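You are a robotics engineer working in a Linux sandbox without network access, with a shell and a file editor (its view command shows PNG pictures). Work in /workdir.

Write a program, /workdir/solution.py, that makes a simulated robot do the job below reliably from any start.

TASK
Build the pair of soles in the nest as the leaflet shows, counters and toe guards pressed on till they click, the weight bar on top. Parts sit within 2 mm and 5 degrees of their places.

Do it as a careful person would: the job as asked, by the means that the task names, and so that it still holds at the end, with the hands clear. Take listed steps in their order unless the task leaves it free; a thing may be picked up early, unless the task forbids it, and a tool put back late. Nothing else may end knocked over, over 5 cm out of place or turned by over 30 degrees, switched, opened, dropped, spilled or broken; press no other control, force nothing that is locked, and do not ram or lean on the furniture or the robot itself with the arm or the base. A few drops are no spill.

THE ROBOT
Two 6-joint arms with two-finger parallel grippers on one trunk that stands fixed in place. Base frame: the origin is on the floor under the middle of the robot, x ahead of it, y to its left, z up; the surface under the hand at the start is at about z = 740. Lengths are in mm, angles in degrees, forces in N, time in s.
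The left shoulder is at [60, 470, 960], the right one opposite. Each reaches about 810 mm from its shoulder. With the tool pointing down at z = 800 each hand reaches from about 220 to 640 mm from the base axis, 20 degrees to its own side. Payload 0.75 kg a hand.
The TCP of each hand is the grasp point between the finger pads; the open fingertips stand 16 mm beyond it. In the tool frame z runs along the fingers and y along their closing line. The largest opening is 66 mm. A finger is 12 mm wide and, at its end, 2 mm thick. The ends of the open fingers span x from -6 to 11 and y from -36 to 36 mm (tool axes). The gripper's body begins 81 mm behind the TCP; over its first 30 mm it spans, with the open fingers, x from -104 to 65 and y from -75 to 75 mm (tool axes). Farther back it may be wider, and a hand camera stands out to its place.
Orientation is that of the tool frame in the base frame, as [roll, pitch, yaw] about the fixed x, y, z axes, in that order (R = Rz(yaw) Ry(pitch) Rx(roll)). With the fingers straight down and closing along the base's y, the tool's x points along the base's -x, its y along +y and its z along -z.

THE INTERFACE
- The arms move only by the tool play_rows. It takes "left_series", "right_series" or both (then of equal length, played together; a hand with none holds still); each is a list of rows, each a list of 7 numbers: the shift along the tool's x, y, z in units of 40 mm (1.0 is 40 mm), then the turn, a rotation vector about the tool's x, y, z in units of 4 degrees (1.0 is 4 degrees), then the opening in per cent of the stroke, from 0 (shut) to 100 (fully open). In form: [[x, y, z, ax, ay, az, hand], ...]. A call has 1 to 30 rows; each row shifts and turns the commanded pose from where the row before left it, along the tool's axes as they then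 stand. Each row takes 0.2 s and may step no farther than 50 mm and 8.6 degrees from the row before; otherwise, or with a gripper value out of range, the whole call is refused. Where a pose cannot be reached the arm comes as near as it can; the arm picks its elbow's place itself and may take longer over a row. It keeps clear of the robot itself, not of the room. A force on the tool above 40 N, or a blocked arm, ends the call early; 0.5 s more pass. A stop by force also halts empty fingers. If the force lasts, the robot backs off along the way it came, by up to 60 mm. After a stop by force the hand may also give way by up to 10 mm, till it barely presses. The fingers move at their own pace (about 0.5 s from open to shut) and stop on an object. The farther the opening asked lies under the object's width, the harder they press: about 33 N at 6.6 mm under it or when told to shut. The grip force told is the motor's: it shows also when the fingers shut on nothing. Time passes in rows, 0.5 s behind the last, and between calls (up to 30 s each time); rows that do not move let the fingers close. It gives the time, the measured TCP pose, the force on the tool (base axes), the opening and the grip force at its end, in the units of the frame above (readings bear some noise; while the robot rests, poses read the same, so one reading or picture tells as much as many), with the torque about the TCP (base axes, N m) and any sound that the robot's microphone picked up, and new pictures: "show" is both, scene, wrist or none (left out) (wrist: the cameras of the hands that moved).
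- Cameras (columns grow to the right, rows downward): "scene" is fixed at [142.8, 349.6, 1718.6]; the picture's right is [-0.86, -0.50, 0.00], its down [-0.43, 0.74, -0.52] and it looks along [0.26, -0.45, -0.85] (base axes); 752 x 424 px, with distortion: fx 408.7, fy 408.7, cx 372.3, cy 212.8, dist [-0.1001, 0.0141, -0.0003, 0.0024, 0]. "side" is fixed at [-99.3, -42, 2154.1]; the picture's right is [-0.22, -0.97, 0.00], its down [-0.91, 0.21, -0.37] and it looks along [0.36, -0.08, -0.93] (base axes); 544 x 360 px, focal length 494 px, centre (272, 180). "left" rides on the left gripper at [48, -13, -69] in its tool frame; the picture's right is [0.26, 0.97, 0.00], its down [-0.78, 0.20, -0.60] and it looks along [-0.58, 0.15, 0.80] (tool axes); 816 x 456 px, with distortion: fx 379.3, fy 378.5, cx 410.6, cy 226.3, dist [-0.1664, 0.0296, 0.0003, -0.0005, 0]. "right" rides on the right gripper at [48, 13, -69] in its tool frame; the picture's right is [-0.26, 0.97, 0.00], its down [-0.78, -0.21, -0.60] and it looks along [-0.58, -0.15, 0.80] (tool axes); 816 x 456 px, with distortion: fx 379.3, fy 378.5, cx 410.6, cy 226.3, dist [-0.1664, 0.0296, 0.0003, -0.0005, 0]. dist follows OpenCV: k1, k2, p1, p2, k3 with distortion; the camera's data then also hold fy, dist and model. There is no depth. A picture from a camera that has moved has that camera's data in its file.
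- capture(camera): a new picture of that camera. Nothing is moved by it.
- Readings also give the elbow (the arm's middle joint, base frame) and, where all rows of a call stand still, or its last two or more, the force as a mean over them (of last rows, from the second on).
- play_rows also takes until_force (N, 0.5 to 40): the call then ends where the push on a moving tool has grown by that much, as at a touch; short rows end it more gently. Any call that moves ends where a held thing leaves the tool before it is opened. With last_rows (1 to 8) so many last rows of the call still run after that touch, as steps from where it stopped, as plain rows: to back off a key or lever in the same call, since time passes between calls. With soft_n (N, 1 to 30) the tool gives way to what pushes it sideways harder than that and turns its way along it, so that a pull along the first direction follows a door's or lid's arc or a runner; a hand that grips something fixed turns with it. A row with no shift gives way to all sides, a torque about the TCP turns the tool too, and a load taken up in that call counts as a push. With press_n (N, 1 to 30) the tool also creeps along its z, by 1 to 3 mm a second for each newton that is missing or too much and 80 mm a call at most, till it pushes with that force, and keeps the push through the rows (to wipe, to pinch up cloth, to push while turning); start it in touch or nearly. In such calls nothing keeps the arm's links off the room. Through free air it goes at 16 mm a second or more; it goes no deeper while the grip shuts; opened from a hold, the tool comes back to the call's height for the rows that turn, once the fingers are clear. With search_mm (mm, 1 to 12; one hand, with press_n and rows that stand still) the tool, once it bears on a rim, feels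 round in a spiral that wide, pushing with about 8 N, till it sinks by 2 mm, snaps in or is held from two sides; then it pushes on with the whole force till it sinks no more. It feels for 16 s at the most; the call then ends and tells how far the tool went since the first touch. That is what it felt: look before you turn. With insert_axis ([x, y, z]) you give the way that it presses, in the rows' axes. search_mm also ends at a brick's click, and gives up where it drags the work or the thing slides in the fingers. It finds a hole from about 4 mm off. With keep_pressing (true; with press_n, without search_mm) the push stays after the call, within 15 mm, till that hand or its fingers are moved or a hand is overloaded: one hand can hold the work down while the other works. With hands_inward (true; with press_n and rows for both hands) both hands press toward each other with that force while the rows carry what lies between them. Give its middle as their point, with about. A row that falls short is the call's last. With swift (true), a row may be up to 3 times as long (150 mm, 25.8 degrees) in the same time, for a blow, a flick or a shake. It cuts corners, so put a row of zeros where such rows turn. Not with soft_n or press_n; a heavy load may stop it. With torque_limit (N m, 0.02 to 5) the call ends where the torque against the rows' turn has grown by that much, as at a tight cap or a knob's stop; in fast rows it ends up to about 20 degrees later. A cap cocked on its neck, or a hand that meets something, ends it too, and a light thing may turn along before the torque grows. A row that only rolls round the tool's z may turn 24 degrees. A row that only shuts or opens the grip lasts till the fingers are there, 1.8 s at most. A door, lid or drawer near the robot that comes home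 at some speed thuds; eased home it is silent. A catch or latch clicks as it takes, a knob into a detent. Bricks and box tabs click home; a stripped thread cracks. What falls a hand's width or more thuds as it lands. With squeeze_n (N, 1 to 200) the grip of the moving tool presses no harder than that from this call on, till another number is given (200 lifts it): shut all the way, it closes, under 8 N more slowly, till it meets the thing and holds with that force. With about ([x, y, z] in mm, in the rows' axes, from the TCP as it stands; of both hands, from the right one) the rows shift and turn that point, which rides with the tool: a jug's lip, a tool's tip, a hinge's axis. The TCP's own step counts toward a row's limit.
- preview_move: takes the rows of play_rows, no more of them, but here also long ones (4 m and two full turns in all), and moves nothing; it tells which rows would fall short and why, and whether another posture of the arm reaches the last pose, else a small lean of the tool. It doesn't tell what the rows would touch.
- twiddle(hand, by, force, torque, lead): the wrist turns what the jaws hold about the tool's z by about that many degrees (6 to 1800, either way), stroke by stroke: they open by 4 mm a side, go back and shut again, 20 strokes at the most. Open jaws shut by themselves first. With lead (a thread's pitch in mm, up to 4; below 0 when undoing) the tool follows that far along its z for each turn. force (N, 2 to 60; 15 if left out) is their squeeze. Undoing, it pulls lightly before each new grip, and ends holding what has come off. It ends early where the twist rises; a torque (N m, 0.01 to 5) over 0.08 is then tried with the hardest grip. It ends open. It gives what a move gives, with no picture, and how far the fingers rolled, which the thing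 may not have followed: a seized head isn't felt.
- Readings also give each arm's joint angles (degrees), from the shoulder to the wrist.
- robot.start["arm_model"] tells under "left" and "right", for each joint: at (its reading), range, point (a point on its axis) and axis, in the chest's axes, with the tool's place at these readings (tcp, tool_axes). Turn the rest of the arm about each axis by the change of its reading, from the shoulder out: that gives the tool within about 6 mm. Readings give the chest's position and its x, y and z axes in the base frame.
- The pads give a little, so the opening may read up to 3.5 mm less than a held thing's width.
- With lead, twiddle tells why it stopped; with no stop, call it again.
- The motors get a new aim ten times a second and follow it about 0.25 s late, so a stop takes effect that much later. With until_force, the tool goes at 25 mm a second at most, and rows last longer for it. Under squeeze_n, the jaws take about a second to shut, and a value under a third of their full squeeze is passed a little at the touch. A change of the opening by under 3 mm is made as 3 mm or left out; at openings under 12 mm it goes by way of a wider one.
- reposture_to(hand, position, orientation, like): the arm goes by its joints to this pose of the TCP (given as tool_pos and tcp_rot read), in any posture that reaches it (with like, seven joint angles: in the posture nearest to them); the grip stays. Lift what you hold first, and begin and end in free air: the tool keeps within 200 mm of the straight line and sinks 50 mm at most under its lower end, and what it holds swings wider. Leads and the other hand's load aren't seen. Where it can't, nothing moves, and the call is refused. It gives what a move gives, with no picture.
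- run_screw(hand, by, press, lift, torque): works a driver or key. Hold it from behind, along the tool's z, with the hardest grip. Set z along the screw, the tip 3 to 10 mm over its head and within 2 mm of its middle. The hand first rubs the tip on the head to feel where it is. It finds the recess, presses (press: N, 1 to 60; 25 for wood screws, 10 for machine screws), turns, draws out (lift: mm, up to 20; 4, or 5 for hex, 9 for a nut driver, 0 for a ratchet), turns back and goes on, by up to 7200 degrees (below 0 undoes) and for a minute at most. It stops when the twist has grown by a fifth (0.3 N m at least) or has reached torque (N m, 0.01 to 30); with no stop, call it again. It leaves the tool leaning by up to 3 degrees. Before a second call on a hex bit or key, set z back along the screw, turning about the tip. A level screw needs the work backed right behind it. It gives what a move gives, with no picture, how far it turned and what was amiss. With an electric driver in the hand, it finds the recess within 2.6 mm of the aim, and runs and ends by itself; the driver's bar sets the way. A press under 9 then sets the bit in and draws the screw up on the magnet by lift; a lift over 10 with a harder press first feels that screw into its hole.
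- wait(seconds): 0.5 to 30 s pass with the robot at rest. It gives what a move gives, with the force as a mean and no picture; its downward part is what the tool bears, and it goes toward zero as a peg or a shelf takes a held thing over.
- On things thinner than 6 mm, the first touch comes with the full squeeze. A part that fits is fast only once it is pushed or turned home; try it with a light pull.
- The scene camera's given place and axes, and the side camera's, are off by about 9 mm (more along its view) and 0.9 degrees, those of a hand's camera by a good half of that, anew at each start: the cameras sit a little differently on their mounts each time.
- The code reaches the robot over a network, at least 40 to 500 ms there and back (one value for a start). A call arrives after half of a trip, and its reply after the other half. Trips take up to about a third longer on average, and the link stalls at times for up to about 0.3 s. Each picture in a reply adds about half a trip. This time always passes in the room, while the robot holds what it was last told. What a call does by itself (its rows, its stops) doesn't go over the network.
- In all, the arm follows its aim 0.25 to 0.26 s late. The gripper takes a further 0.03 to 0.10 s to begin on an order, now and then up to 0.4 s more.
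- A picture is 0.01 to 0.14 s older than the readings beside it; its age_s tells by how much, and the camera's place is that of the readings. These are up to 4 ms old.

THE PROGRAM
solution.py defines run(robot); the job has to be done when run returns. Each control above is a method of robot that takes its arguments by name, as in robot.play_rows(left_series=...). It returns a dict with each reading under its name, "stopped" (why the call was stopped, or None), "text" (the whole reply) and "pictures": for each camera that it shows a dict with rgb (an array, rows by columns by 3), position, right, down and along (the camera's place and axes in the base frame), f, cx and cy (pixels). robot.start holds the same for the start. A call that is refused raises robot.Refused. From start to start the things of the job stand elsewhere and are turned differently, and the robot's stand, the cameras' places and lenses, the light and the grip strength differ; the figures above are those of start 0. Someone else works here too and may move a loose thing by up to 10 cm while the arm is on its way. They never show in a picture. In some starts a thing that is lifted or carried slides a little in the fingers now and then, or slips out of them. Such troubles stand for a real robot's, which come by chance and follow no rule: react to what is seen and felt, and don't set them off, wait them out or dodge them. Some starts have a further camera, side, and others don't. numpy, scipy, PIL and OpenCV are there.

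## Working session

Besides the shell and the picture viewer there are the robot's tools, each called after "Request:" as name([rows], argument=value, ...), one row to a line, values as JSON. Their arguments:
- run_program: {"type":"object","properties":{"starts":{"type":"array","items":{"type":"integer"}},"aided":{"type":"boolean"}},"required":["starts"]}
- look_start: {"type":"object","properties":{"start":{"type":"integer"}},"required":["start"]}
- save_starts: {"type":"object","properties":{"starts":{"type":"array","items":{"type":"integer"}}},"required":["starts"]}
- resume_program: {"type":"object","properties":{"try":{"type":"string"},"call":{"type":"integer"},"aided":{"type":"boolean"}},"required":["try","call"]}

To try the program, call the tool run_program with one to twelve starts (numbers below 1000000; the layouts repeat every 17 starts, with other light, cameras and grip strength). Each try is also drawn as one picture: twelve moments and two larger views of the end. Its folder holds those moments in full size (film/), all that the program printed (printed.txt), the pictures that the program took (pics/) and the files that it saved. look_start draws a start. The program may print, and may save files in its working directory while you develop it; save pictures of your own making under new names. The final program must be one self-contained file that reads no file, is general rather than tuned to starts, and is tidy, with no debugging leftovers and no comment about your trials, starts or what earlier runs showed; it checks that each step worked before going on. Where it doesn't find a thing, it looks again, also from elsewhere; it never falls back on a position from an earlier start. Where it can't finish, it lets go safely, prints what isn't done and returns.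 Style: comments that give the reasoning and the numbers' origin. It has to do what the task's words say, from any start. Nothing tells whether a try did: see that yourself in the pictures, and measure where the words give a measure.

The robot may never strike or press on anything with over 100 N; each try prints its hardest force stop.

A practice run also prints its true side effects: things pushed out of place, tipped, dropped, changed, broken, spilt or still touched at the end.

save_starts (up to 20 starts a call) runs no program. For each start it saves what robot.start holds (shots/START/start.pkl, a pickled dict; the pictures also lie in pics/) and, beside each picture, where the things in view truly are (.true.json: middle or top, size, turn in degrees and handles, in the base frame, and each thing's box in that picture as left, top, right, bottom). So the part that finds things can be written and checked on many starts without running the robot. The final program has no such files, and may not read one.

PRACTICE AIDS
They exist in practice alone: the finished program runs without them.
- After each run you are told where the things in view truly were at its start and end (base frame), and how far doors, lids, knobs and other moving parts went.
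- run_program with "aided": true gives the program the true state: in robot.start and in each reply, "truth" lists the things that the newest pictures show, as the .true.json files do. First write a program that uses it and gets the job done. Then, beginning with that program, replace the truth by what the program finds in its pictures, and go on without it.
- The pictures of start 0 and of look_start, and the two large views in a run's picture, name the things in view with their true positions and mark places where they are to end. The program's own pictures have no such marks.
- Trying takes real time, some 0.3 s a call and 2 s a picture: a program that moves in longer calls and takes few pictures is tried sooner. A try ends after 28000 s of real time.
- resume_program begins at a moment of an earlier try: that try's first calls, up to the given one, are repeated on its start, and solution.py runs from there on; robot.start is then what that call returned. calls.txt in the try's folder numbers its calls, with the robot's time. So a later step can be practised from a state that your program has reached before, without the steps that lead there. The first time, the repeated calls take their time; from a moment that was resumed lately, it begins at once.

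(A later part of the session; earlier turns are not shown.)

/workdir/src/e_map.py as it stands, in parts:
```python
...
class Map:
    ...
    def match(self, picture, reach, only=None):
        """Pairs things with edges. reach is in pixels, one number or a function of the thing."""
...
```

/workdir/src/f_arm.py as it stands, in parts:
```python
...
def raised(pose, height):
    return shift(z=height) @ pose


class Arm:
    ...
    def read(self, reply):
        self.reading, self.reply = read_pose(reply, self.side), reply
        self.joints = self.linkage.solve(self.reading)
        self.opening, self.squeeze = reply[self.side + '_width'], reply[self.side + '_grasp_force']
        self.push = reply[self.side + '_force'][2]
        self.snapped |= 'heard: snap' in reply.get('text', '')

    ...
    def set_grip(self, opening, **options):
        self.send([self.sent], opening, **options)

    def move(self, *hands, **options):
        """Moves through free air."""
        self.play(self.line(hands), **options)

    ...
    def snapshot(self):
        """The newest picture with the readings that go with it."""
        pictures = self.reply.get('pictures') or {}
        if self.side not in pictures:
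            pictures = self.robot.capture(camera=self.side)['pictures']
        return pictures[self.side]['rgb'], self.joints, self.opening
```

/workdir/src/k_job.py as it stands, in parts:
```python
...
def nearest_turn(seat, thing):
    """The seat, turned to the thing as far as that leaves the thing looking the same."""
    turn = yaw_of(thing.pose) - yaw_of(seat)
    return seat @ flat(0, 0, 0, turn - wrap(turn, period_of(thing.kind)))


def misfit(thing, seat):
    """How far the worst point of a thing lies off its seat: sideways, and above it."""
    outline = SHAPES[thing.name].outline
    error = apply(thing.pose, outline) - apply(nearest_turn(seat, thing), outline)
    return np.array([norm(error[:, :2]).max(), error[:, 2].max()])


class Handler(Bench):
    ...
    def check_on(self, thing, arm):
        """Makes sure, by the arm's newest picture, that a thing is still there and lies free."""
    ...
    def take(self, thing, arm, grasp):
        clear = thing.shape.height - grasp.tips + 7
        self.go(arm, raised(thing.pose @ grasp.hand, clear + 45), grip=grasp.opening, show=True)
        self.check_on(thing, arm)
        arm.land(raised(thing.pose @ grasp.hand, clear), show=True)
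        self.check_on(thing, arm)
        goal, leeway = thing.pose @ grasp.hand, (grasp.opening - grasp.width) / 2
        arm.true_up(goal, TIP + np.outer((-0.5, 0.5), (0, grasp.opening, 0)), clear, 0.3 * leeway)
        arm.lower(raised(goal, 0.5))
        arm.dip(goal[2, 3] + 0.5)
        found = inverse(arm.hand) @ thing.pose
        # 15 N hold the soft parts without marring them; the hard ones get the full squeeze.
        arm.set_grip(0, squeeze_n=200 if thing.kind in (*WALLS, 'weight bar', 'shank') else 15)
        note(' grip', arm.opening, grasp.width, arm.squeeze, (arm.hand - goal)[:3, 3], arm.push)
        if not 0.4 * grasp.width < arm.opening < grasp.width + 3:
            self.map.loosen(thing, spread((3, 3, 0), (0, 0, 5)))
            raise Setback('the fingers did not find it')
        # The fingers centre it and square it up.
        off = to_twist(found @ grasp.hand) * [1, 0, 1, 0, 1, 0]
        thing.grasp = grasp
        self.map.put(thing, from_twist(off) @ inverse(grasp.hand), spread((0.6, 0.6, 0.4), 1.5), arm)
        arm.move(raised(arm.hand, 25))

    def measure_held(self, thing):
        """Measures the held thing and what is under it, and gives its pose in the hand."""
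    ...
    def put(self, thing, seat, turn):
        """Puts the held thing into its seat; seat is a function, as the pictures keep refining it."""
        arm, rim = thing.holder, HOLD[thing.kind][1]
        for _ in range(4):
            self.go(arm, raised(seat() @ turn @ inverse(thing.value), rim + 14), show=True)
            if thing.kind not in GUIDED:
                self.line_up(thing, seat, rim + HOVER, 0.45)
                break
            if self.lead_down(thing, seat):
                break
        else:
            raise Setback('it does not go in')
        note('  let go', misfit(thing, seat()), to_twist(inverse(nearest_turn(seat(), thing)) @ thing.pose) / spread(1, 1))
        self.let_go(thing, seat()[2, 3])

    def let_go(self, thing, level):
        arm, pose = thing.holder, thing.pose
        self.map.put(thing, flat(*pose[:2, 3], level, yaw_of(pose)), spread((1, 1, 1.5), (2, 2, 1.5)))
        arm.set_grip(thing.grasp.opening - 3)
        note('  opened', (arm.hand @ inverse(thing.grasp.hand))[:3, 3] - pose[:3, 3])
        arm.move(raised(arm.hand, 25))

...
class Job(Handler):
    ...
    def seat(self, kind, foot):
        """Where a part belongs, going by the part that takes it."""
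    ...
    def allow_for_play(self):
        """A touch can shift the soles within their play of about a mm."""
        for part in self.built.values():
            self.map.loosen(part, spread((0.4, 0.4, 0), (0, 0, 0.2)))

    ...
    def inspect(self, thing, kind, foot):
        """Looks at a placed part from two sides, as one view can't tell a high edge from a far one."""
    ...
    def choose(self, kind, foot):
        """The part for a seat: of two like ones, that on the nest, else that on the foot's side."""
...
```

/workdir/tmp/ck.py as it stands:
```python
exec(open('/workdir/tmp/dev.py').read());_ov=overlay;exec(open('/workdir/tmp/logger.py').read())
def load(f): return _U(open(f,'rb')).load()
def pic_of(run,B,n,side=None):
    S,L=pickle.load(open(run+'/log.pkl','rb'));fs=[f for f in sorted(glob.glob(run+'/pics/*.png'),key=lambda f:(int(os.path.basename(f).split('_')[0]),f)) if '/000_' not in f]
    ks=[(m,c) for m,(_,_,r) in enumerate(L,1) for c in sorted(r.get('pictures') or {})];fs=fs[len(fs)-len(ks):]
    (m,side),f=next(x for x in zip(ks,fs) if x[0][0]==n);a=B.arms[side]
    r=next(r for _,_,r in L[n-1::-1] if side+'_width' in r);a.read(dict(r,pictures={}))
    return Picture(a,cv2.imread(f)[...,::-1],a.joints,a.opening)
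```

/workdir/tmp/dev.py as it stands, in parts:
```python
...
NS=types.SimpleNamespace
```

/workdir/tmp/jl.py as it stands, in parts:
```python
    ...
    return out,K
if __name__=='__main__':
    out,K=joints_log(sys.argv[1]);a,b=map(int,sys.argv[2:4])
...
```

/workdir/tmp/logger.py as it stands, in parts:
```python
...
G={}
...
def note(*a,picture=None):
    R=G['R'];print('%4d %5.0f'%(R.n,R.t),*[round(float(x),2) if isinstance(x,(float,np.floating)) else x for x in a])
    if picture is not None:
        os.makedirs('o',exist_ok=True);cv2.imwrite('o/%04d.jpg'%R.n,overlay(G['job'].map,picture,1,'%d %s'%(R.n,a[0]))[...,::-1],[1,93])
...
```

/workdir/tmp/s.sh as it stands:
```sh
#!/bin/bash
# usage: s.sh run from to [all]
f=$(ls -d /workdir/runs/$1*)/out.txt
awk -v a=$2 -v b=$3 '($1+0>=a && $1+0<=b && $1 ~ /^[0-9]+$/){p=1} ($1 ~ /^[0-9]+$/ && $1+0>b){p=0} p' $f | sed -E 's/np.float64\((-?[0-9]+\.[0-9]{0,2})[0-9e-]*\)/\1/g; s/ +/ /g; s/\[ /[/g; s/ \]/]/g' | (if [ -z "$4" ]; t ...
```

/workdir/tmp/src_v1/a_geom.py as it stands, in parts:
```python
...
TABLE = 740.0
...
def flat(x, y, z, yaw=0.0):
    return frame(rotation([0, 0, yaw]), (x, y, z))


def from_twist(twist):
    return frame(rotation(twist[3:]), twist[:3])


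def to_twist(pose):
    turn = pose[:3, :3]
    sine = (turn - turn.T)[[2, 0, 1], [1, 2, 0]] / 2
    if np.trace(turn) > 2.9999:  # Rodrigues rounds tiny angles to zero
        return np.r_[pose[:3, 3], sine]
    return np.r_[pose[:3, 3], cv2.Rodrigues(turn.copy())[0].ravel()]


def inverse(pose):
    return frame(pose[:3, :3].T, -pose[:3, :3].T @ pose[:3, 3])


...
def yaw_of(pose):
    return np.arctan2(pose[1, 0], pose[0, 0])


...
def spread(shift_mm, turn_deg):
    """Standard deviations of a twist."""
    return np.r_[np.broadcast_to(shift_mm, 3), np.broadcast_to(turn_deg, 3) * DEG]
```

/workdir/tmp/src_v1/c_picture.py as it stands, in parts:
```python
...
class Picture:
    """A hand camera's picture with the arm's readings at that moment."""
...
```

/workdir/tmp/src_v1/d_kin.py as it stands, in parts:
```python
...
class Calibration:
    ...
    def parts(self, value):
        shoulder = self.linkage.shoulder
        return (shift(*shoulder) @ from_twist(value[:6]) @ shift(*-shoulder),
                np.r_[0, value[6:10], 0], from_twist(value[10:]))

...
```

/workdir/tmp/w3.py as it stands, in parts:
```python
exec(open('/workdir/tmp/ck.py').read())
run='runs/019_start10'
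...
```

View /workdir/tmp/a.png

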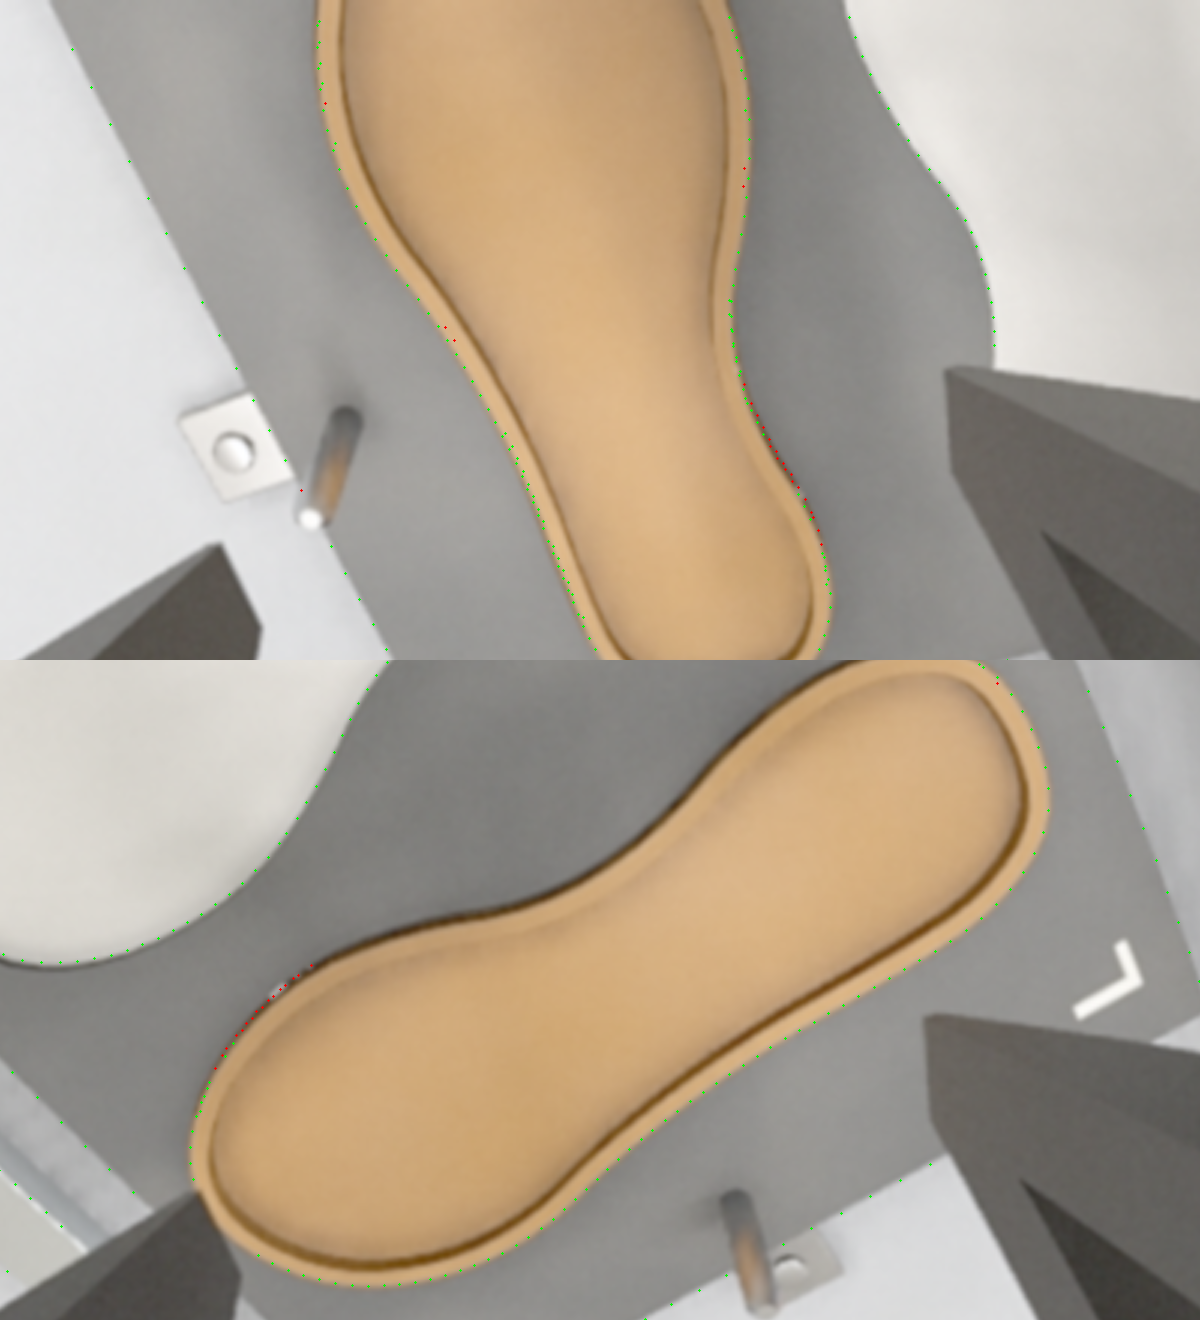

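```bash
cd /workdir && for s in 5 8 10 13 9 6; do tail -1 runs/019_start$s/out.txt; done; tmp/s.sh 019_start5 150 700 | cut -c1-150 | grep -v " view " | head -190; df -h /workdir | tail -1
```

```text
cpu 160.860787663 sim 2134.5
cpu 137.746679477 sim 606.6
cpu 128.70138532299998 sim 551.4
cpu 142.04371193400002 sim 757.3
cpu 130.705596266 sim 539.0
cpu 151.11593044199998 sim 445.9
 150 466 held (154, 155) [-0. 0. 0.01 -0.02 0.04 0.04] 41.8 [-0.22 0.2 0.31 0.08 -0.03 0.02]
 150 466 let go (0.62, 8.04) [0.35 0.42 7.59 -0.18 0.26 -0.1]
 151 469 opened [-0.99 -0.47 -0.14]
 154 479 after (564, 564) (0.68, 0.46) [-0.16 -0.61 -0.02 -0.66 -0.1 0.04] [324.1 -157.57 751.81]
 154 479 RESULT midsole right True
 154 479 shank left [562.36 403.67 739.78] cost 4.74 left -20.0
 163 504 grip 12.9 14.0 31.2 [0.46 0.63 0.91] 0.3
 165 511 held (45, 46) [0.08 0.12 -0.1 0.11 -0.22 0.09] 12.9 [0.34 -0.07 0.07 0.01 0.02 -0.01]
 170 521 held (40, 45) [0.21 0.14 -0.23 0.22 -0.36 0.1] 12.9 [0.21 -0.05 -0.06 -0. 0.09 -0.]
 170 521 let go (0.76, 6.16) [0.75 0.1 6. 0.19 -0.32 0.04]
 171 523 opened [0.56 -0.25 1.23]
 175 540 fill 1.0 0.0
 175 540 fill 1.0 0.0
 175 540 RESULT shank left True
 175 540 shank right [548.8 -498.84 739.55] cost 0.37 right 0.0
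 180 556 grip 12.9 14.0 30.8 [0.73 0.12 0.5] 0.7
 182 563 held (43, 43) [-0.47 -0.16 0.09 -0.05 -0.66 0.35] 12.9 [0.13 0.24 -0.06 0.1 0.03 0.01]
 190 577 held (36, 43) [0.01 -0.05 -0.03 -0.15 -0.21 -0.1] 12.9 [0.04 0.09 -0.22 0.07 0.03 0.06]
 192 580 held (31, 44) [-0.88 0.5 0.48 -0.25 0.18 -0.51] 12.9 [0.19 0.18 -0.14 0.09 0.02 -0.02]
 194 583 held (35, 45) [-0.66 -0.32 0.47 -0.46 -2.06 0.88] 12.9 [-0.1 0.13 -0.2 0.04 0.03 0.01]
 196 586 held (35, 45) [-0.58 0.43 0.48 0.03 0.31 -0.47] 12.9 [-0.13 0.2 0.09 0.09 0.06 0.]
 196 586 let go (0.81, 9.51) [-0.29 0.62 8.44 -0.54 -2.28 -0.32]
 197 589 opened [2.2 -0.5 -1.05]
 200 599 fill 1.0 0.0
 200 599 fill 1.0 0.0
 200 599 RESULT shank right True
 200 599 heel cushion left [507.56 152.46 740.01] cost 0.63 left -10.0
 206 620 grip 28.2 30.0 14.2 [-0.18 -0.25 0.84] 0.8
 208 626 held (28, 29) [0.14 -0.1 0.08 -0.11 2.09 -0.37] 28.2 [0.21 -0.38 0.14 0.01 -0.04 -0.12]
 213 635 held (23, 29) [-0.02 0.01 0.09 0.41 0.31 -0.06] 28.2 [-0.16 -0.12 -0.09 -0.02 -0.04 -0.08]
 213 635 let go (0.12, 9.76) [0.07 0.11 9.65 0.15 0.42 -0.]
 214 637 opened [0.21 0.11 0.67]
 218 655 fill 1.0 0.0
 218 655 fill 1.0 0.0
 218 655 RESULT heel cushion left True
 218 655 heel cushion right [493.45 -399.52 740.] cost 0.04 right 0.0
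 224 672 grip 28.2 30.0 14.1 [1.05 1.71 -0.3] 1.8
 226 678 held (28, 29) [0.25 -0.05 -0.18 0.39 0.45 -0.4] 28.2 [0.27 0.1 0.02 0.09 -0.04 0.03]
 229 683 held (27, 29) [0.05 -0.02 0.02 -0.25 0.79 -0.33] 28.2 [0.16 0.29 0.14 0.11 -0.03 0.06]
 229 683 let go (0.66, 10.31) [0.65 -0.1 10.11 -0.01 0.79 -0.]
 230 685 opened [0.54 -0.09 -0.04]
 233 696 fill 1.0 0.0
 233 696 fill 1.0 0.0
 233 696 RESULT heel cushion right True
 233 696 side pad left [557.39 176.81 739.92] cost 1.08 left -20.0
 240 717 grip 19.4 21.0 13.3 [-0.01 -0.55 -0.09] 0.0
 242 723 held (28, 28) [-0. 0.58 0.01 1.36 0.27 -0.19] 19.4 [0.25 -0.04 0.34 -0.06 -0.06 0.08]
 249 736 held (28, 28) [-0.07 0.07 0.13 0.43 -0.05 -0.09] 19.4 [0.29 -0.23 0.29 -0.11 -0.04 0.07]
 249 736 let go (0.59, 12.20) [0.17 -0.59 12.12 0.29 0.35 -0.]
 250 739 opened [-0.53 -0.87 -0.33]
 253 749 fill 1.0 0.0
 253 749 fill 1.0 0.0
 253 749 RESULT side pad left True
 253 749 side pad right [445.36 -490.74 739.9] cost 0.01 right 0.0
 259 768 grip 19.4 21.0 14.5 [0. -1.15 0.13] 1.0
 261 774 held (26, 26) [0.7 -0.13 0.16 -0.67 2.77 0.51] 19.4 [0.18 -0.02 -0.01 -0.02 -0.08 -0.]
 265 781 held (26, 26) [0.06 -0.06 0.08 -0.31 0.16 -0.43] 19.4 [-0.46 0. -0.18 -0.02 -0.21 -0.04]
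 265 781 let go (0.14, 10.47) [-0.04 0.14 10.41 -0.14 0.33 0.]
 266 784 opened [0.19 -0.11 0.39]
 269 794 fill 1.0 0.0
 269 794 fill 1.0 0.0
 269 794 RESULT side pad right True
 269 794 ball pad left [655.36 150.07 739.92] cost 18.09 left -42.0
 275 814 grip 19.4 21.0 14.4 [-1.52 0.18 0.34] 2.9
 277 821 held (17, 17) [-1.33 -0.09 -0.54 0.59 -0.47 -0.33] 19.4 [0.11 -0.13 0.14 0.08 0.01 -0.01]
 287 840 held (15, 17) [-0.15 0.01 0.06 0.27 0.16 -0.07] 19.4 [0.15 -0.2 0.23 0.04 -0.05 -0.01]
 287 840 let go (0.26, 11.26) [0.03 -0.19 11.12 0.77 0.15 -0.28]
 288 842 opened [-0.49 0.64 -0.16]
 292 860 fill 1.0 0.0
 292 860 fill 1.0 0.0
 292 860 RESULT ball pad left True
 292 860 ball pad right [626.32 -487.31 739.93] cost 0.97 right -10.0
 297 875 grip 19.4 21.0 13.8 [1.49 1.51 0.73] 0.3
 299 882 held (29, 29) [2.33 -0.01 -0.72 -1.22 -2.07 -0.41] 19.4 [-0.02 0.18 0.03 0.03 -0. -0.02]
 302 887 held (29, 29) [0. -0.03 0.06 -0.41 -0.24 0.02] 19.4 [0.1 0.1 0.19 0.01 0.01 -0.02]
 302 887 let go (0.54, 11.69) [-0.15 0.42 11.58 -0.4 0.31 -0.35]
 303 890 opened [0.7 0.07 0.33]
 306 900 fill 1.0 0.0
 306 900 fill 1.0 0.0
 306 900 RESULT ball pad right True
 306 900 toe guard left [529.58 -26.95 739.98] cost 6.37 right -35.0
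 315 923 grip 3.7 3.4 31.3 [0.66 0.27 0.55] -0.2
 317 928 held (24, 31) [0.22 0.05 0.11 -0.48 0.99 -0.55] 3.4 [-0.08 -0.05 -0.06 0.01 -0.02 0.]
 327 949 held (21, 27) [0.01 0.12 0.04 0.16 -0.08 -0.03] 3.4 [-0.15 0.32 -0.02 -0.01 0.04 -0.02]
 335 965 held (22, 28) [-0.14 -0.02 0.03 0.04 0.27 0.13] 3.4 [-0.35 -0.22 0.18 0.07 -0.04 -0.04]
 337 968 held (22, 28) [-0.02 -0.02 0.05 0.11 0.12 -0.03] 3.4 [-0.1 0.03 0.09 -0.02 0.04 -0.01]
 343 979 held (25, 26) [0.08 0.03 0.06 0.14 -0.12 -0.08] 3.7 [0.19 -0.12 0.26 0.06 -0.04 0.01]
 343 979 down (0.59, 1.66) 2.6
 349 990 press 10 [1.4, -0.4, 11.2] [414.56 -77.25 787.34] False
 ## heard: snap
 350 992 press 15 [6.7, 5.4, 12.8] [414.47 -77.56 787.33] True
 351 994 let go (0.97, 0.91) [-0.71 0.33 0.84 0.09 0.06 0.37]
 352 996 opened [0.51 0.49 0.37]
 355 1006 after (164, 185) (0.71, 0.37) [-0.03 0.13 -0.02 0.75 -0.48 -0.94] [404.22 -54.08 757.62]
 355 1006 RESULT toe guard left True
 355 1006 toe guard right [608.94 -415.42 740.04] cost 2.31 right 10.0
 359 1019 grip 3.4 3.4 30.9 [-0.33 -0.22 -1.61] 0.6
 362 1032 held (44, 54) [0.39 -0.23 -0.05 -0.07 0.03 -1.71] 3.4 [-0.08 -0.17 0.03 -0.05 0.03 0.06]
 367 1040 held (46, 56) [-0. -0.02 0.03 -0.1 0.06 -0.05] 3.4 [-0.17 0.41 0.18 -0.15 -0.02 -0.12]
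 370 1046 held (43, 54) [-0.09 0.05 -0.17 -0.08 0.07 0.41] 3.4 [0.06 -0.07 0.05 -0.04 0.04 0.02]
 370 1046 down (0.72, 1.12) 1.7
 376 1058 press 10 [5.6, 5.8, 13.4] [414.91 -175.17 784.21] False
 377 1059 press 15 [4.3, 4.7, 16.1] [415. -175.87 783.71] False
 378 1061 press 20 [6.7, 7.3, 19.9] [414.8 -176.17 783.4] False
 ## heard: snap
 379 1063 press 25 [8.8, 10.3, 22.7] [414.8 -176.26 783.3] True
 380 1065 let go (1.97, -0.03) [-1.07 -1.52 -0.29 -0.38 0.04 -0.31]
 381 1067 opened [-0.53 -1.09 -1.62]
 384 1077 after (155, 173) (0.86, 0.38) [-0.44 0.24 -0.51 0.96 1.31 -0.5] [404.26 -156.62 757.24]
 384 1077 RESULT toe guard right True
 384 1077 heel counter left [533.69 79.53 739.83] cost 10.15 left 10.0
 390 1098 grip 3.7 3.4 30.9 [-1.1 -0.29 -0.35] 0.1
 392 1105 held (36, 40) [-0.91 -0.3 -0.83 -0.01 -0.04 -1.93] 3.4 [0.08 0.02 -0.27 -0.04 0.06 0.05]
 400 1121 held (34, 41) [-0.01 0.02 -0.04 -0.08 -0.03 -0.05] 3.4 [0.22 0.11 -0.13 -0.06 0.06 0.07]
 403 1127 held (34, 41) [-0.1 0.03 -0.2 0.08 0.24 0.12] 3.4 [0.07 -0.04 -0.05 -0.06 0.03 0.01]
 403 1127 down (1.17, 4.39) 1.9
 405 1131 press 10 [-0.5, -1.4, 11.4] [240.71 -32.34 790.56] False
 ## heard: snap
 406 1133 press 15 [-2.6, -0.1, 14.3] [240.98 -32.01 790.12] True
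 407 1135 let go (1.94, -0.55) [1.33 1.06 -1.08 0.55 -1.12 -0.45]
 408 1137 opened [0.8 0.27 -0.2]
 412 1154 after (155, 178) (0.92, -0.01) [-0.18 0.57 -0.07 -0.08 0.08 -0.62] [254.18 -55.07 757.37]
 412 1154 RESULT heel counter left True
 412 1154 heel counter right [487.61 -307.53 739.98] cost 1.75 right 0.0
 416 1168 grip 3.4 3.4 30.8 [1.02 -0.54 -0.23] 2.0
 418 1176 held (37, 37) [0.54 0.7 -0.4 -0.19 -0.58 1.03] 3.4 [-0.1 -0.21 0.1 -0. -0.01 -0.03]
 424 1188 held (37, 37) [-0.09 0.01 -0.04 -0.06 -0.1 0.22] 3.4 [0.16 -0.04 0.1 -0.03 0.01 -0.01]
 429 1199 held (35, 35) [0.01 -0.15 0.11 -0.19 0.18 0.02] 3.4 [0.14 -0.11 0.26 -0. 0.05 -0.1]
 434 1209 held (36, 36) [-0.18 0.08 -0.08 -0.02 0.02 0.15] 3.4 [0.24 -0.16 -0.03 -0.02 0.04 -0.02]
 439 1218 held (22, 35) [0.47 -0.8 0.03 -1.83 0.69 -0.29] 3.7 [0.01 -0.29 -0.11 -0.01 0.03 -0.06]
 439 1218 down (3.87, 5.09) 9.6
 443 1226 press 10 [0.0, 1.9, 18.8] [237.33 -134.25 791.08] False
 444 1228 press 15 [1.0, 5.2, 25.3] [237.24 -134.45 790.88] False
 ## heard: snap
 445 1230 press 20 [-0.9, 2.0, 25.9] [237.04 -134.85 790.78] True
 446 1232 let go (1.11, -0.45) [0.52 0.57 -1.35 -1.6 0.76 -0.63]
 447 1234 opened [-0.58 0.04 0.2]
 450 1244 after (124, 163) (0.78, 0.08) [-0.09 0.39 -0.23 -0.44 -0.43 -0.73] [254.63 -157.27 757.4]
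 450 1244 RESULT heel counter right True
 450 1244 insole left [370.83 344.12 750.44] cost 5.35 left -20.0
 458 1265 grip 40.8 40.3 12.4 [-0.94 1.58 -1.12] 0.9
 460 1272 held (29, 29) [0.76 -1.03 0.21 1.08 -0.26 -1.98] 40.8 [0.1 -0.04 -0.19 -0.01 0. 0.]
 480 1322 SETBACK the hand does not settle
 484 1332 opened [-1.14 0.85 -1.14]
 485 1334 insole left [320.73 79.28 740.] cost 4.3 left -20.0
 490 1345 grip 40.5 40.3 13.4 [-0.15 0.37 0.22] 1.3
 492 1350 held (30, 30) [0.53 -0.58 0.09 1.09 0.13 -1.05] 40.5 [0.26 0.04 0.03 0.04 -0. 0.04]
 512 1401 SETBACK the hand does not settle
 517 1411 opened [-0.24 0.78 0.35]
 518 1413 insole left [321.73 80.38 740.] cost 4.25 left -20.0
 523 1426 grip 40.5 40.3 14.8 [0.27 0.44 1.07] 1.0
 525 1431 held (31, 31) [-0.18 -0.33 0.1 0.9 -0.05 -0.23] 40.5 [0.41 -0.02 -0.31 0.04 -0.07 0.06]
 545 1482 SETBACK the hand does not settle
 549 1491 opened [0.69 0.27 1.11]
 550 1493 insole left [318.73 80.41 740.] cost 4.29 left -20.0
 554 1502 grip 40.5 40.3 14.8 [0.75 0.69 0.89] 0.9
 556 1508 held (32, 32) [0.1 -0.41 0.1 1.23 -0.11 -0.35] 40.5 [0.36 -0.01 -0.02 0.04 -0.08 0.03]
 576 1559 SETBACK the hand does not settle
 580 1568 opened [1. 0.55 0.74]
 581 1570 insole left [319.78 81.06 740.] cost 4.27 left -20.0
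 586 1582 grip 40.8 40.3 13.5 [-0.7 0.83 0.3] 2.2
 588 1587 held (31, 31) [0.81 -1.07 0.2 1.36 -0.21 -2.25] 40.8 [0.26 0.02 -0.01 0.06 -0.12 0.01]
 608 1638 SETBACK the hand does not settle
 613 1649 opened [-1.08 0.73 0.64]
 614 1651 insole left [320.25 81.31 740.] cost 4.27 left -20.0
 619 1664 grip 40.5 40.3 15.6 [-0.91 -0.29 0.52] 0.6
 621 1669 held (30, 30) [0.67 -0.65 0.24 1.3 -0.1 -1.3] 40.5 [0.54 0.04 -0. 0.08 -0.06 0.05]
 640 1712 held (31, 32) [0.35 0.05 -0.05 0.15 0.02 0.02] 40.5 [0.4 0.18 0.18 0.09 -0.17 0.01]
 643 1719 held (29, 32) [0.02 -0.37 -0.12 -0.35 2.01 -0.5] 40.5 [0.25 0.13 0.01 0.1 -0.01 -0.02]
 643 1719 down (5.31, 19.58) 8.7
 644 1723 held (29, 29) [-0.26 -0.03 -0.28 -0.1 0.51 0.11] 40.5 [0.48 -0.01 0.19 0.07 -0.08 0.03]
 664 1773 SETBACK the hand does not settle
 669 1787 opened [1.9 -1.3 0.59]
 670 1789 insole left [320.88 80.6 740.] cost 5.18 left -20.0
 675 1801 grip 40.5 40.3 15.2 [0.07 -1.31 0.6] -0.1
 678 1811 held (31, 32) [-0.47 -0.31 -0.04 0.12 0.3 -0.65] 40.5 [0.17 0.15 0.3 0.02 -0.09 0.02]
 698 1861 SETBACK the hand does not settle
/dev/vda        252G  3.1G   79G   4% /
```

```bash
cd /workdir && tmp/s.sh 019_start9 166 192 all | cut -c1-150; tmp/s.sh 019_start13 176 260 | cut -c1-150 | tail -42
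```

```text
 166 476 fill 1.0 0.0
 166 476 fill 1.0 0.0
 166 476 RESULT shank left True
 166 476 shank right [424.69 -365.68 739.66] cost 0.15 right 0.0
 167 481 view (70, 70) [0.11 0.13 -0.02 0.59 0.05 0.07] [424.68 -365.51 739.64]
 168 484 view (70, 70) [0.16 0.04 -0.01 0.36 0.03 0.01] [424.78 -365.37 739.63]
 168 484 servo [0.18 -0.79] 0.84 -0.48
 170 487 grip 12.9 14.0 33.2 [-0.6 0.16 0.08] 0.9
 172 492 held (41, 43) [0.29 0.22 0.37 1.69 1.74 -0.7] 12.9 [0.08 -0.46 0.21 0.02 -0.09 -0.01]
 172 492 servo [-2.03 -0.52] 2.31 11.04
 173 495 servo [-1.61 -0.06] 1.61 0.67
 174 497 servo [0.49 0.82] 0.99 0.48
 175 498 servo [-0.79 -0.91] 1.23 0.38
 176 500 servo [0.66 0.73] 1.01 0.12
 177 502 servo [-0.02 -0.29] 0.31 -0.04
 178 502 doubt (23, 44)
 178 502 held (43, 43) [-2.66 0.7 3.83 -1.06 2.32 -0.43] 12.9 [0.02 -0.4 0.13 0.03 -0.15 -0.08]
 178 502 servo [2.67 -0.86] 2.86 2.88
 179 505 servo [-0.02 -0.22] 0.24 1.19
 180 505 held (43, 43) [-1.76 0.26 0.73 -0.6 0.06 0.14] 12.9 [0.02 -0.09 0.13 0.07 -0.11 -0.04]
 180 505 servo [1.78 -0.76] 1.98 1.94
 181 508 servo [0.94 -0.62] 1.14 1.85
 182 509 servo [0.03 -0.24] 0.45 1.79
 183 509 doubt (23, 44)
 183 509 held (41, 44) [-2.6 0.49 3.24 -1.29 1.13 -0.02] 12.9 [0.15 -0.24 0.16 0.07 -0.06 -0.05]
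 183 509 servo [2.89 -0.54] 3.05 4.79
 184 513 servo [-1.27 -1.72] 2.34 4.98
 185 515 servo [-1.21 -1.27] 1.87 4.77
 186 517 servo [-0.7 -0.97] 1.27 4.43
 187 520 servo [-1. -1.13] 1.52 4.35
 188 522 servo [-1.17 -1.18] 1.73 4.27
 189 524 servo [-1.25 -1.43] 1.9 4.34
 ## stopped stopped in row 7 (right hand): the force on the tool passed its limit at 40 N (the readings are from after the stop); the commanded pose i
 190 526 SETBACK stopped in row 7 (right hand): the force on the tool passed its limit at 40 N (the readings are from after the stop); the commanded p
 191 528 SETBACK there is no room to set it down
 192 529 SETBACK there is no room to set it down
 197 527 midsole right [319. -51.91 756.14] cost 0.0 right 0.0
 198 532 view (243, 243) [-0.02 0.2 -0.1 0.68 -0. 0.02] [318.98 -51.71 756.06]
 199 534 view (248, 248) [0.09 0.08 -0.03 0.21 -0.02 0.] [319.07 -51.62 756.04]
 201 538 grip 41.6 41.8 12.6 [0.14 -0.12 0.8] 2.7
 203 542 held (212, 213) [-0.33 0.19 -0.1 0.17 -0.38 0.4] 41.5 [0.19 -0.08 -0.04 -0.02 0.05 -0.1]
 207 548 held (213, 213) [-0.02 0.02 0.01 0. 0.04 0.04] 41.5 [0.11 -0.08 0.01 0.04 0. -0.09]
 207 548 let go (0.57, 7.99) [0.13 0.14 7.82 -0.07 0.09 -0.21]
 208 550 opened [-0.59 0.1 0.91]
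 211 560 after (528, 528) (1.97, 3.19) [-1.81 -0.07 1.78 0.35 -0.81 0.26] [319.99 -54.53 754.09]
 211 560 RESULT midsole right False
 211 560 midsole right [319.99 -54.53 754.09] cost 0.0 right 0.0
 212 565 view (167, 167) [0.02 0.27 -0. 0.01 0.04 0.01] [320.01 -54.26 754.1]
 213 568 view (169, 169) [-0.07 -0.01 0.01 0.06 0.07 0.02] [319.95 -54.27 754.11]
 216 578 grip 45.7 41.8 16.0 [-0.43 -1.57 -0.87] 1.7
 216 578 SETBACK the fingers did not find it
 217 579 midsole right [319.95 -54.27 754.11] cost 0.0 right 0.0
 218 582 view (150, 165) [0.67 -0.21 -0.16 -0.23 -0.01 -0.34] [320.62 -54.46 753.94]
 219 584 view (127, 169) [0.04 -0.04 -0.21 -0.26 -0.01 0.01] [320.67 -54.5 753.72]
 221 588 grip 41.6 41.8 12.7 [-0.01 -0.28 0.85] 6.5
 223 593 held (153, 159) [0.54 -0. -0.8 -1.46 -2.56 -0.21] 41.5 [-0.26 0.35 0.4 0.16 -0.05 0.01]
 226 597 held (151, 159) [-0.04 0.03 -0.09 0.04 0.05 0.03] 41.5 [-0.17 0.17 0.46 0.12 -0.1 0.03]
 228 599 held (151, 159) [-0.01 0.01 -0.02 0.02 0.03 0.02] 41.5 [-0.1 0.16 0.41 0.16 -0.05 -0.02]
 228 599 let go (0.33, 8.35) [0.19 0.54 8.25 -0.16 0.02 0.06]
 229 601 opened [0.35 0.06 2.1]
 232 611 after (565, 565) (1.10, 4.29) [0.81 0.15 1.92 -1.72 -1.17 0.4] [321.01 -54.75 754.06]
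 232 611 RESULT midsole right False
 232 611 midsole right [321.01 -54.75 754.06] cost 0.0 right 0.0
 233 616 view (238, 238) [0.1 0.1 0.05 0.12 -0.05 0.01] [321.1 -54.65 754.11]
 234 619 view (246, 246) [-0.07 0.05 0.04 0.01 0. -0.] [321.03 -54.6 754.15]
 236 623 grip 42.0 41.8 12.4 [-0.08 -0.68 0.41] -0.6
 238 627 doubt (19, 217)
 238 627 held (186, 188) [1.34 0.67 5.29 3.72 -12.81 0.69] 42.0 [0.23 0.15 -0.09 0. -0.02 -0.06]
 243 636 held (208, 208) [-0.02 0.06 0.1 -0.05 -0.17 0.16] 41.9 [-0. 0.31 -0.23 0. -0.02 -0.02]
 243 636 let go (0.57, 7.47) [0.23 -0.18 7.14 -0.2 -0.19 -0.02]
 244 639 opened [-2.23 0.17 -4.19]
 247 648 after (511, 511) (0.77, 1.29) [0.73 -0.1 -0.34 -2.59 -0.1 0.06] [321.07 -54.8 751.78]
 247 648 RESULT midsole right True
 247 648 shank left [522.19 280.71 739.46] cost 0.1 left 0.0
 249 658 view (70, 70) [-0.1 -0.08 -0.02 0.27 -0.04 -0.11] [522.32 280.74 739.45]
 250 661 view (69, 70) [-0.1 0.03 0.02 -0.1 0.04 0.01] [522.39 280.66 739.47]
 255 670 grip 12.8 14.0 32.7 [-0.67 -0.28 0.1] 0.0
 257 676 held (42, 42) [1.02 -0.21 -0.18 0.28 0.62 -0.06] 12.8 [-0.08 -0.12 -0.2 -0.08 -0.03 -0.02]
```

```bash
cd /workdir && cat > tmp/rp.py <<'E'
# perception-only replay of a recorded try:  python tmp/rp.py run [from_ck] [to_call]
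exec(open('/workdir/tmp/ck.py').read())
import re
class Replay:
    def __init__(s,run,first=0,out='/workdir/tmp/o'):
        s.run=run=glob.glob('/workdir/runs/'+run)[0];s.S,s.L=pickle.load(open(run+'/log.pkl','rb'))
        s.cks=sorted(glob.glob(run+'/ck/*'));s.off=0
        if s.S['time_s']>0: s.off=int(os.path.basename(s.cks[0])[:4])
        s.cks=[c for c in s.cks if int(os.path.basename(c)[:4])>=first]
        s.lines=[(int(l.split()[0]),l.split()[2:]) for l in open(run+'/out.txt') if re.match(r' *\d+ +\d+ ',l)]
        fs=[f for f in sorted(glob.glob(run+'/pics/*.png'),key=lambda f:(int(os.path.basename(f).split('_')[0]),f)) if '/000_' not in f]
        ks=[(m+s.off,c) for m,(_,_,r) in enumerate(s.L,1) for c in sorted(r.get('pictures') or {})]
        s.files={m:(c,f) for (m,c),f in zip(ks,fs[len(fs)-len(ks):])}
        G['R']=s.R=NS(n=0,t=0);s.B=G['job']=load(s.cks[0]);os.makedirs(out,exist_ok=True);os.chdir(out)
    def at(s,n):
        s.R.n=n;r=next(r for _,_,r in s.L[n-1-s.off::-1] if 'left_width' in r);s.R.t=r['time_s']
        for a in s.B.arms.values():
            a.read(dict(r,pictures={}));a.aim=a.joints
        if n in s.files:
            c,f=s.files[n];a=s.B.arms[c];a.reply['pictures']={c:{'rgb':cv2.imread(f)[...,::-1]}};return a
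    def pic(s,n):
        a=s.at(n);return Picture(a,*a.snapshot())
    def go(s,last=9999):
        B=s.B
        for ck,nxt in zip(s.cks,s.cks[1:]):
            a,b=(int(os.path.basename(c)[:4]) for c in (ck,nxt))
            if a>=last: break
            ev=[(n,w) for n,w in s.lines if a<n<=b or (n==a and 'cost' in w)]
            N=load(nxt);O=load(ck)
            ch=[k for k,(p,q) in enumerate(zip(O.parts,N.parts)) if q.grasp is not None and (p.grasp is None or not np.allclose(p.value,q.value,atol=.0) and (not np.allclose(p.grasp.hand,q.grasp.hand)))]
            head=next((w for n,w in ev if 'cost' in w),None)
            if head is None: continue
            i=next(k for k,x in enumerate(head) if x in('left','right','None'));kind,foot=' '.join(head[:i]),(None if head[i]=='None' else head[i])
            thing=B.parts[ch[0]] if ch else B.choose(kind,foot);grasp=N.parts[B.parts.index(thing)].grasp
            print('--',kind,foot,thing.name);arm=None;done=set()
            for n,w in ev:
              try:
                if w[0]=='view': arm=s.at(n);B.check_on(thing,arm)
                elif w[0]=='grip':
                    s.at(n-1);found=inverse(arm.hand)@thing.pose;s.at(n)
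                    if .4*grasp.width<arm.opening<grasp.width+3: B.enter_held(thing,arm,grasp,found);B.allow_for_play()
                elif w[0]=='held': s.at(n);s.held=B.measure_held(thing)
                elif w[0]=='let':
                    s.at(n);seat=B.seat(kind,foot);v=thing.value;thing.value=s.held
                    note('  let go',misfit(thing,seat),to_twist(inverse(nearest_turn(seat,thing))@thing.pose)/spread(1,1));thing.value=v
                    B.enter_released(thing,seat[2,3])
                elif w[0]=='opened' and thing.holder:
                    s.at(n-1);B.enter_released(thing,TABLE);B.map.put(thing,thing.pose,spread((3,3,.15),(.05,.05,5)))
                elif w[0] in('after','fill') and 'a' not in done:
                    done.add('a');ns=[m for m in sorted(s.files) if m<=n][-2:];B.pictures_from=lambda v:[s.pic(m) for m in ns];B.hunt=lambda *a:print('HUNT')
                    r=B.inspect(thing,kind,foot);print('   now',r,'was',(kind,foot) in N.built)
                    if (kind,foot) in N.built: B.built[kind,foot]=thing
              except Setback as e: print('SETBACK',e)
if __name__=='__main__':
    Replay(sys.argv[1],int(sys.argv[2]) if len(sys.argv)>2 else 0).go(int(sys.argv[3]) if len(sys.argv)>3 else 9999)
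E
python - <<'E'
import re
p='/workdir/src/k_job.py';s=open(p).read()
s=s.replace('''        # The fingers centre it and square it up.
        off = to_twist(found @ grasp.hand) * [1, 0, 1, 0, 1, 0]
        thing.grasp = grasp
        self.map.put(thing, from_twist(off) @ inverse(grasp.hand), spread((0.6, 0.6, 0.4), 1.5), arm)
        arm.move(raised(arm.hand, 25))
''','''        self.enter_held(thing, arm, grasp, found)
        arm.move(raised(arm.hand, 25))

    def enter_held(self, thing, arm, grasp, found):
        """Enters a thing as held: where the open hand found it, centred and squared by the fingers."""
        off = to_twist(found @ grasp.hand) * [1, 0, 1, 0, 1, 0]
        thing.grasp = grasp
        self.map.put(thing, from_twist(off) @ inverse(grasp.hand), spread((0.6, 0.6, 0.4), 1.5), arm)

    def enter_released(self, thing, level):
        pose = thing.pose
        self.map.put(thing, flat(*pose[:2, 3], level, yaw_of(pose)), spread((1, 1, 1.5), (2, 2, 1.5)))
''')
s=s.replace('''        self.map.put(thing, flat(*pose[:2, 3], level, yaw_of(pose)), spread((1, 1, 1.5), (2, 2, 1.5)))
        arm.set_grip(thing.grasp.opening - 3)''','''        self.enter_released(thing, level)
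        arm.set_grip(thing.grasp.opening - 3)''')
open(p,'w').write(s)
E
cp -r src src_019; time python tmp/rp.py 019_start13 0 250 | grep -E "^--|let go|after|now|SETB" | sed -E 's/np.float64//g; s/ +/ /g'
```

```text
-- outsole left left outsole
 63 221 let go [0.7 6.27] [ 0.33 0.45 5.5 -0.19 0.43 -0.09]
 67 232 after (174, 223) [1.92 3.3 ] [ 0.32 -0.04 1.73 1.44 0.62 -1.07] [320.11 46.76 749.63]
 now False was False
-- outsole left left outsole
 91 274 let go [ 0.65 26.97] [ 0.05 -0.24 16.47 -1.77 -5.87 -0.14]
 95 286 after (190, 221) [0.83 1.67] [ 0.17 -0.18 1.03 0.58 -0.24 0.35] [319.9 46.68 748.96]
 now True was True
-- outsole right right outsole
 109 321 let go [0.32 5.2 ] [-0.09 -0.15 5.17 0.01 0.02 -0.09]
 113 332 after (184, 225) [1.03 0.33] [ 0.16 0.48 -0.02 -0.1 -0.19 0.31] [319.93 -53.55 747.95]
 now True was True
-- midsole left left midsole
 136 381 let go [0.7 7.77] [0.44 0.28 7.44 0.19 0.18 0.04]
 140 393 after (563, 563) [1.61 5.73] [-1.39 -0.51 3.25 -2.83 0.95 -0.16] [318.83 45.97 755.58]
 now False was False
-- midsole left left midsole
 150 415 let go [0.3 7.64] [-0.17 -0.01 7.34 0.08 0.17 -0.05]
 154 426 after (526, 526) [1.42 6.54] [-1.34 -0.39 3.46 -4.94 -0.16 -0. ] [320.16 46.57 755.64]
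 now False was False
-- midsole left left midsole
 172 461 let go [0.46 8.81] [-0.26 -0.09 8.27 0.05 0.32 0.17]
 176 472 after (566, 566) [0.56 0.72] [ 0.31 -0.04 -0.01 1.19 -0.02 -0.25] [320.01 47.86 752.13]
 now True was True
-- midsole right right midsole
 193 515 let go [0.59 7.55] [-0.58 0.26 7.18 -0.08 -0.22 0.01]
 197 527 after (555, 556) [1.68 5.72] [-0.65 1.61 3.63 2.28 0.78 -0.05] [319. -51.91 756.14]
 now False was False
-- midsole right right midsole
 207 548 let go [0.48 7.99] [ 0.01 0.07 7.8 -0.1 0.1 -0.13]
 211 560 after (528, 528) [1.97 3.19] [-1.81 -0.07 1.78 0.35 -0.81 0.26] [319.99 -54.53 754.09]
 now False was False
-- midsole right right midsole
-- midsole right right midsole
 228 599 let go [0.25 7.92] [ 0.01 0.45 7.82 -0.01 0.06 0.08]
 232 611 after (565, 565) [1.21 4.32] [ 0.92 0.13 1.94 -1.73 -1.17 0.42] [320.99 -54.75 754.08]
 now False was False
-- midsole right right midsole
 243 636 let go [0.41 7.71] [ 0.36 0.13 7.33 -0.2 -0.21 -0.01]
 247 648 after (511, 511) [0.74 1.3 ] [ 0.69 -0.11 -0.35 -2.6 -0.11 0.07] [321.06 -54.8 751.78]
 now True was True
-- shank left shank
real	0m17.269s
user	0m31.838s
sys	0m0.732s
```

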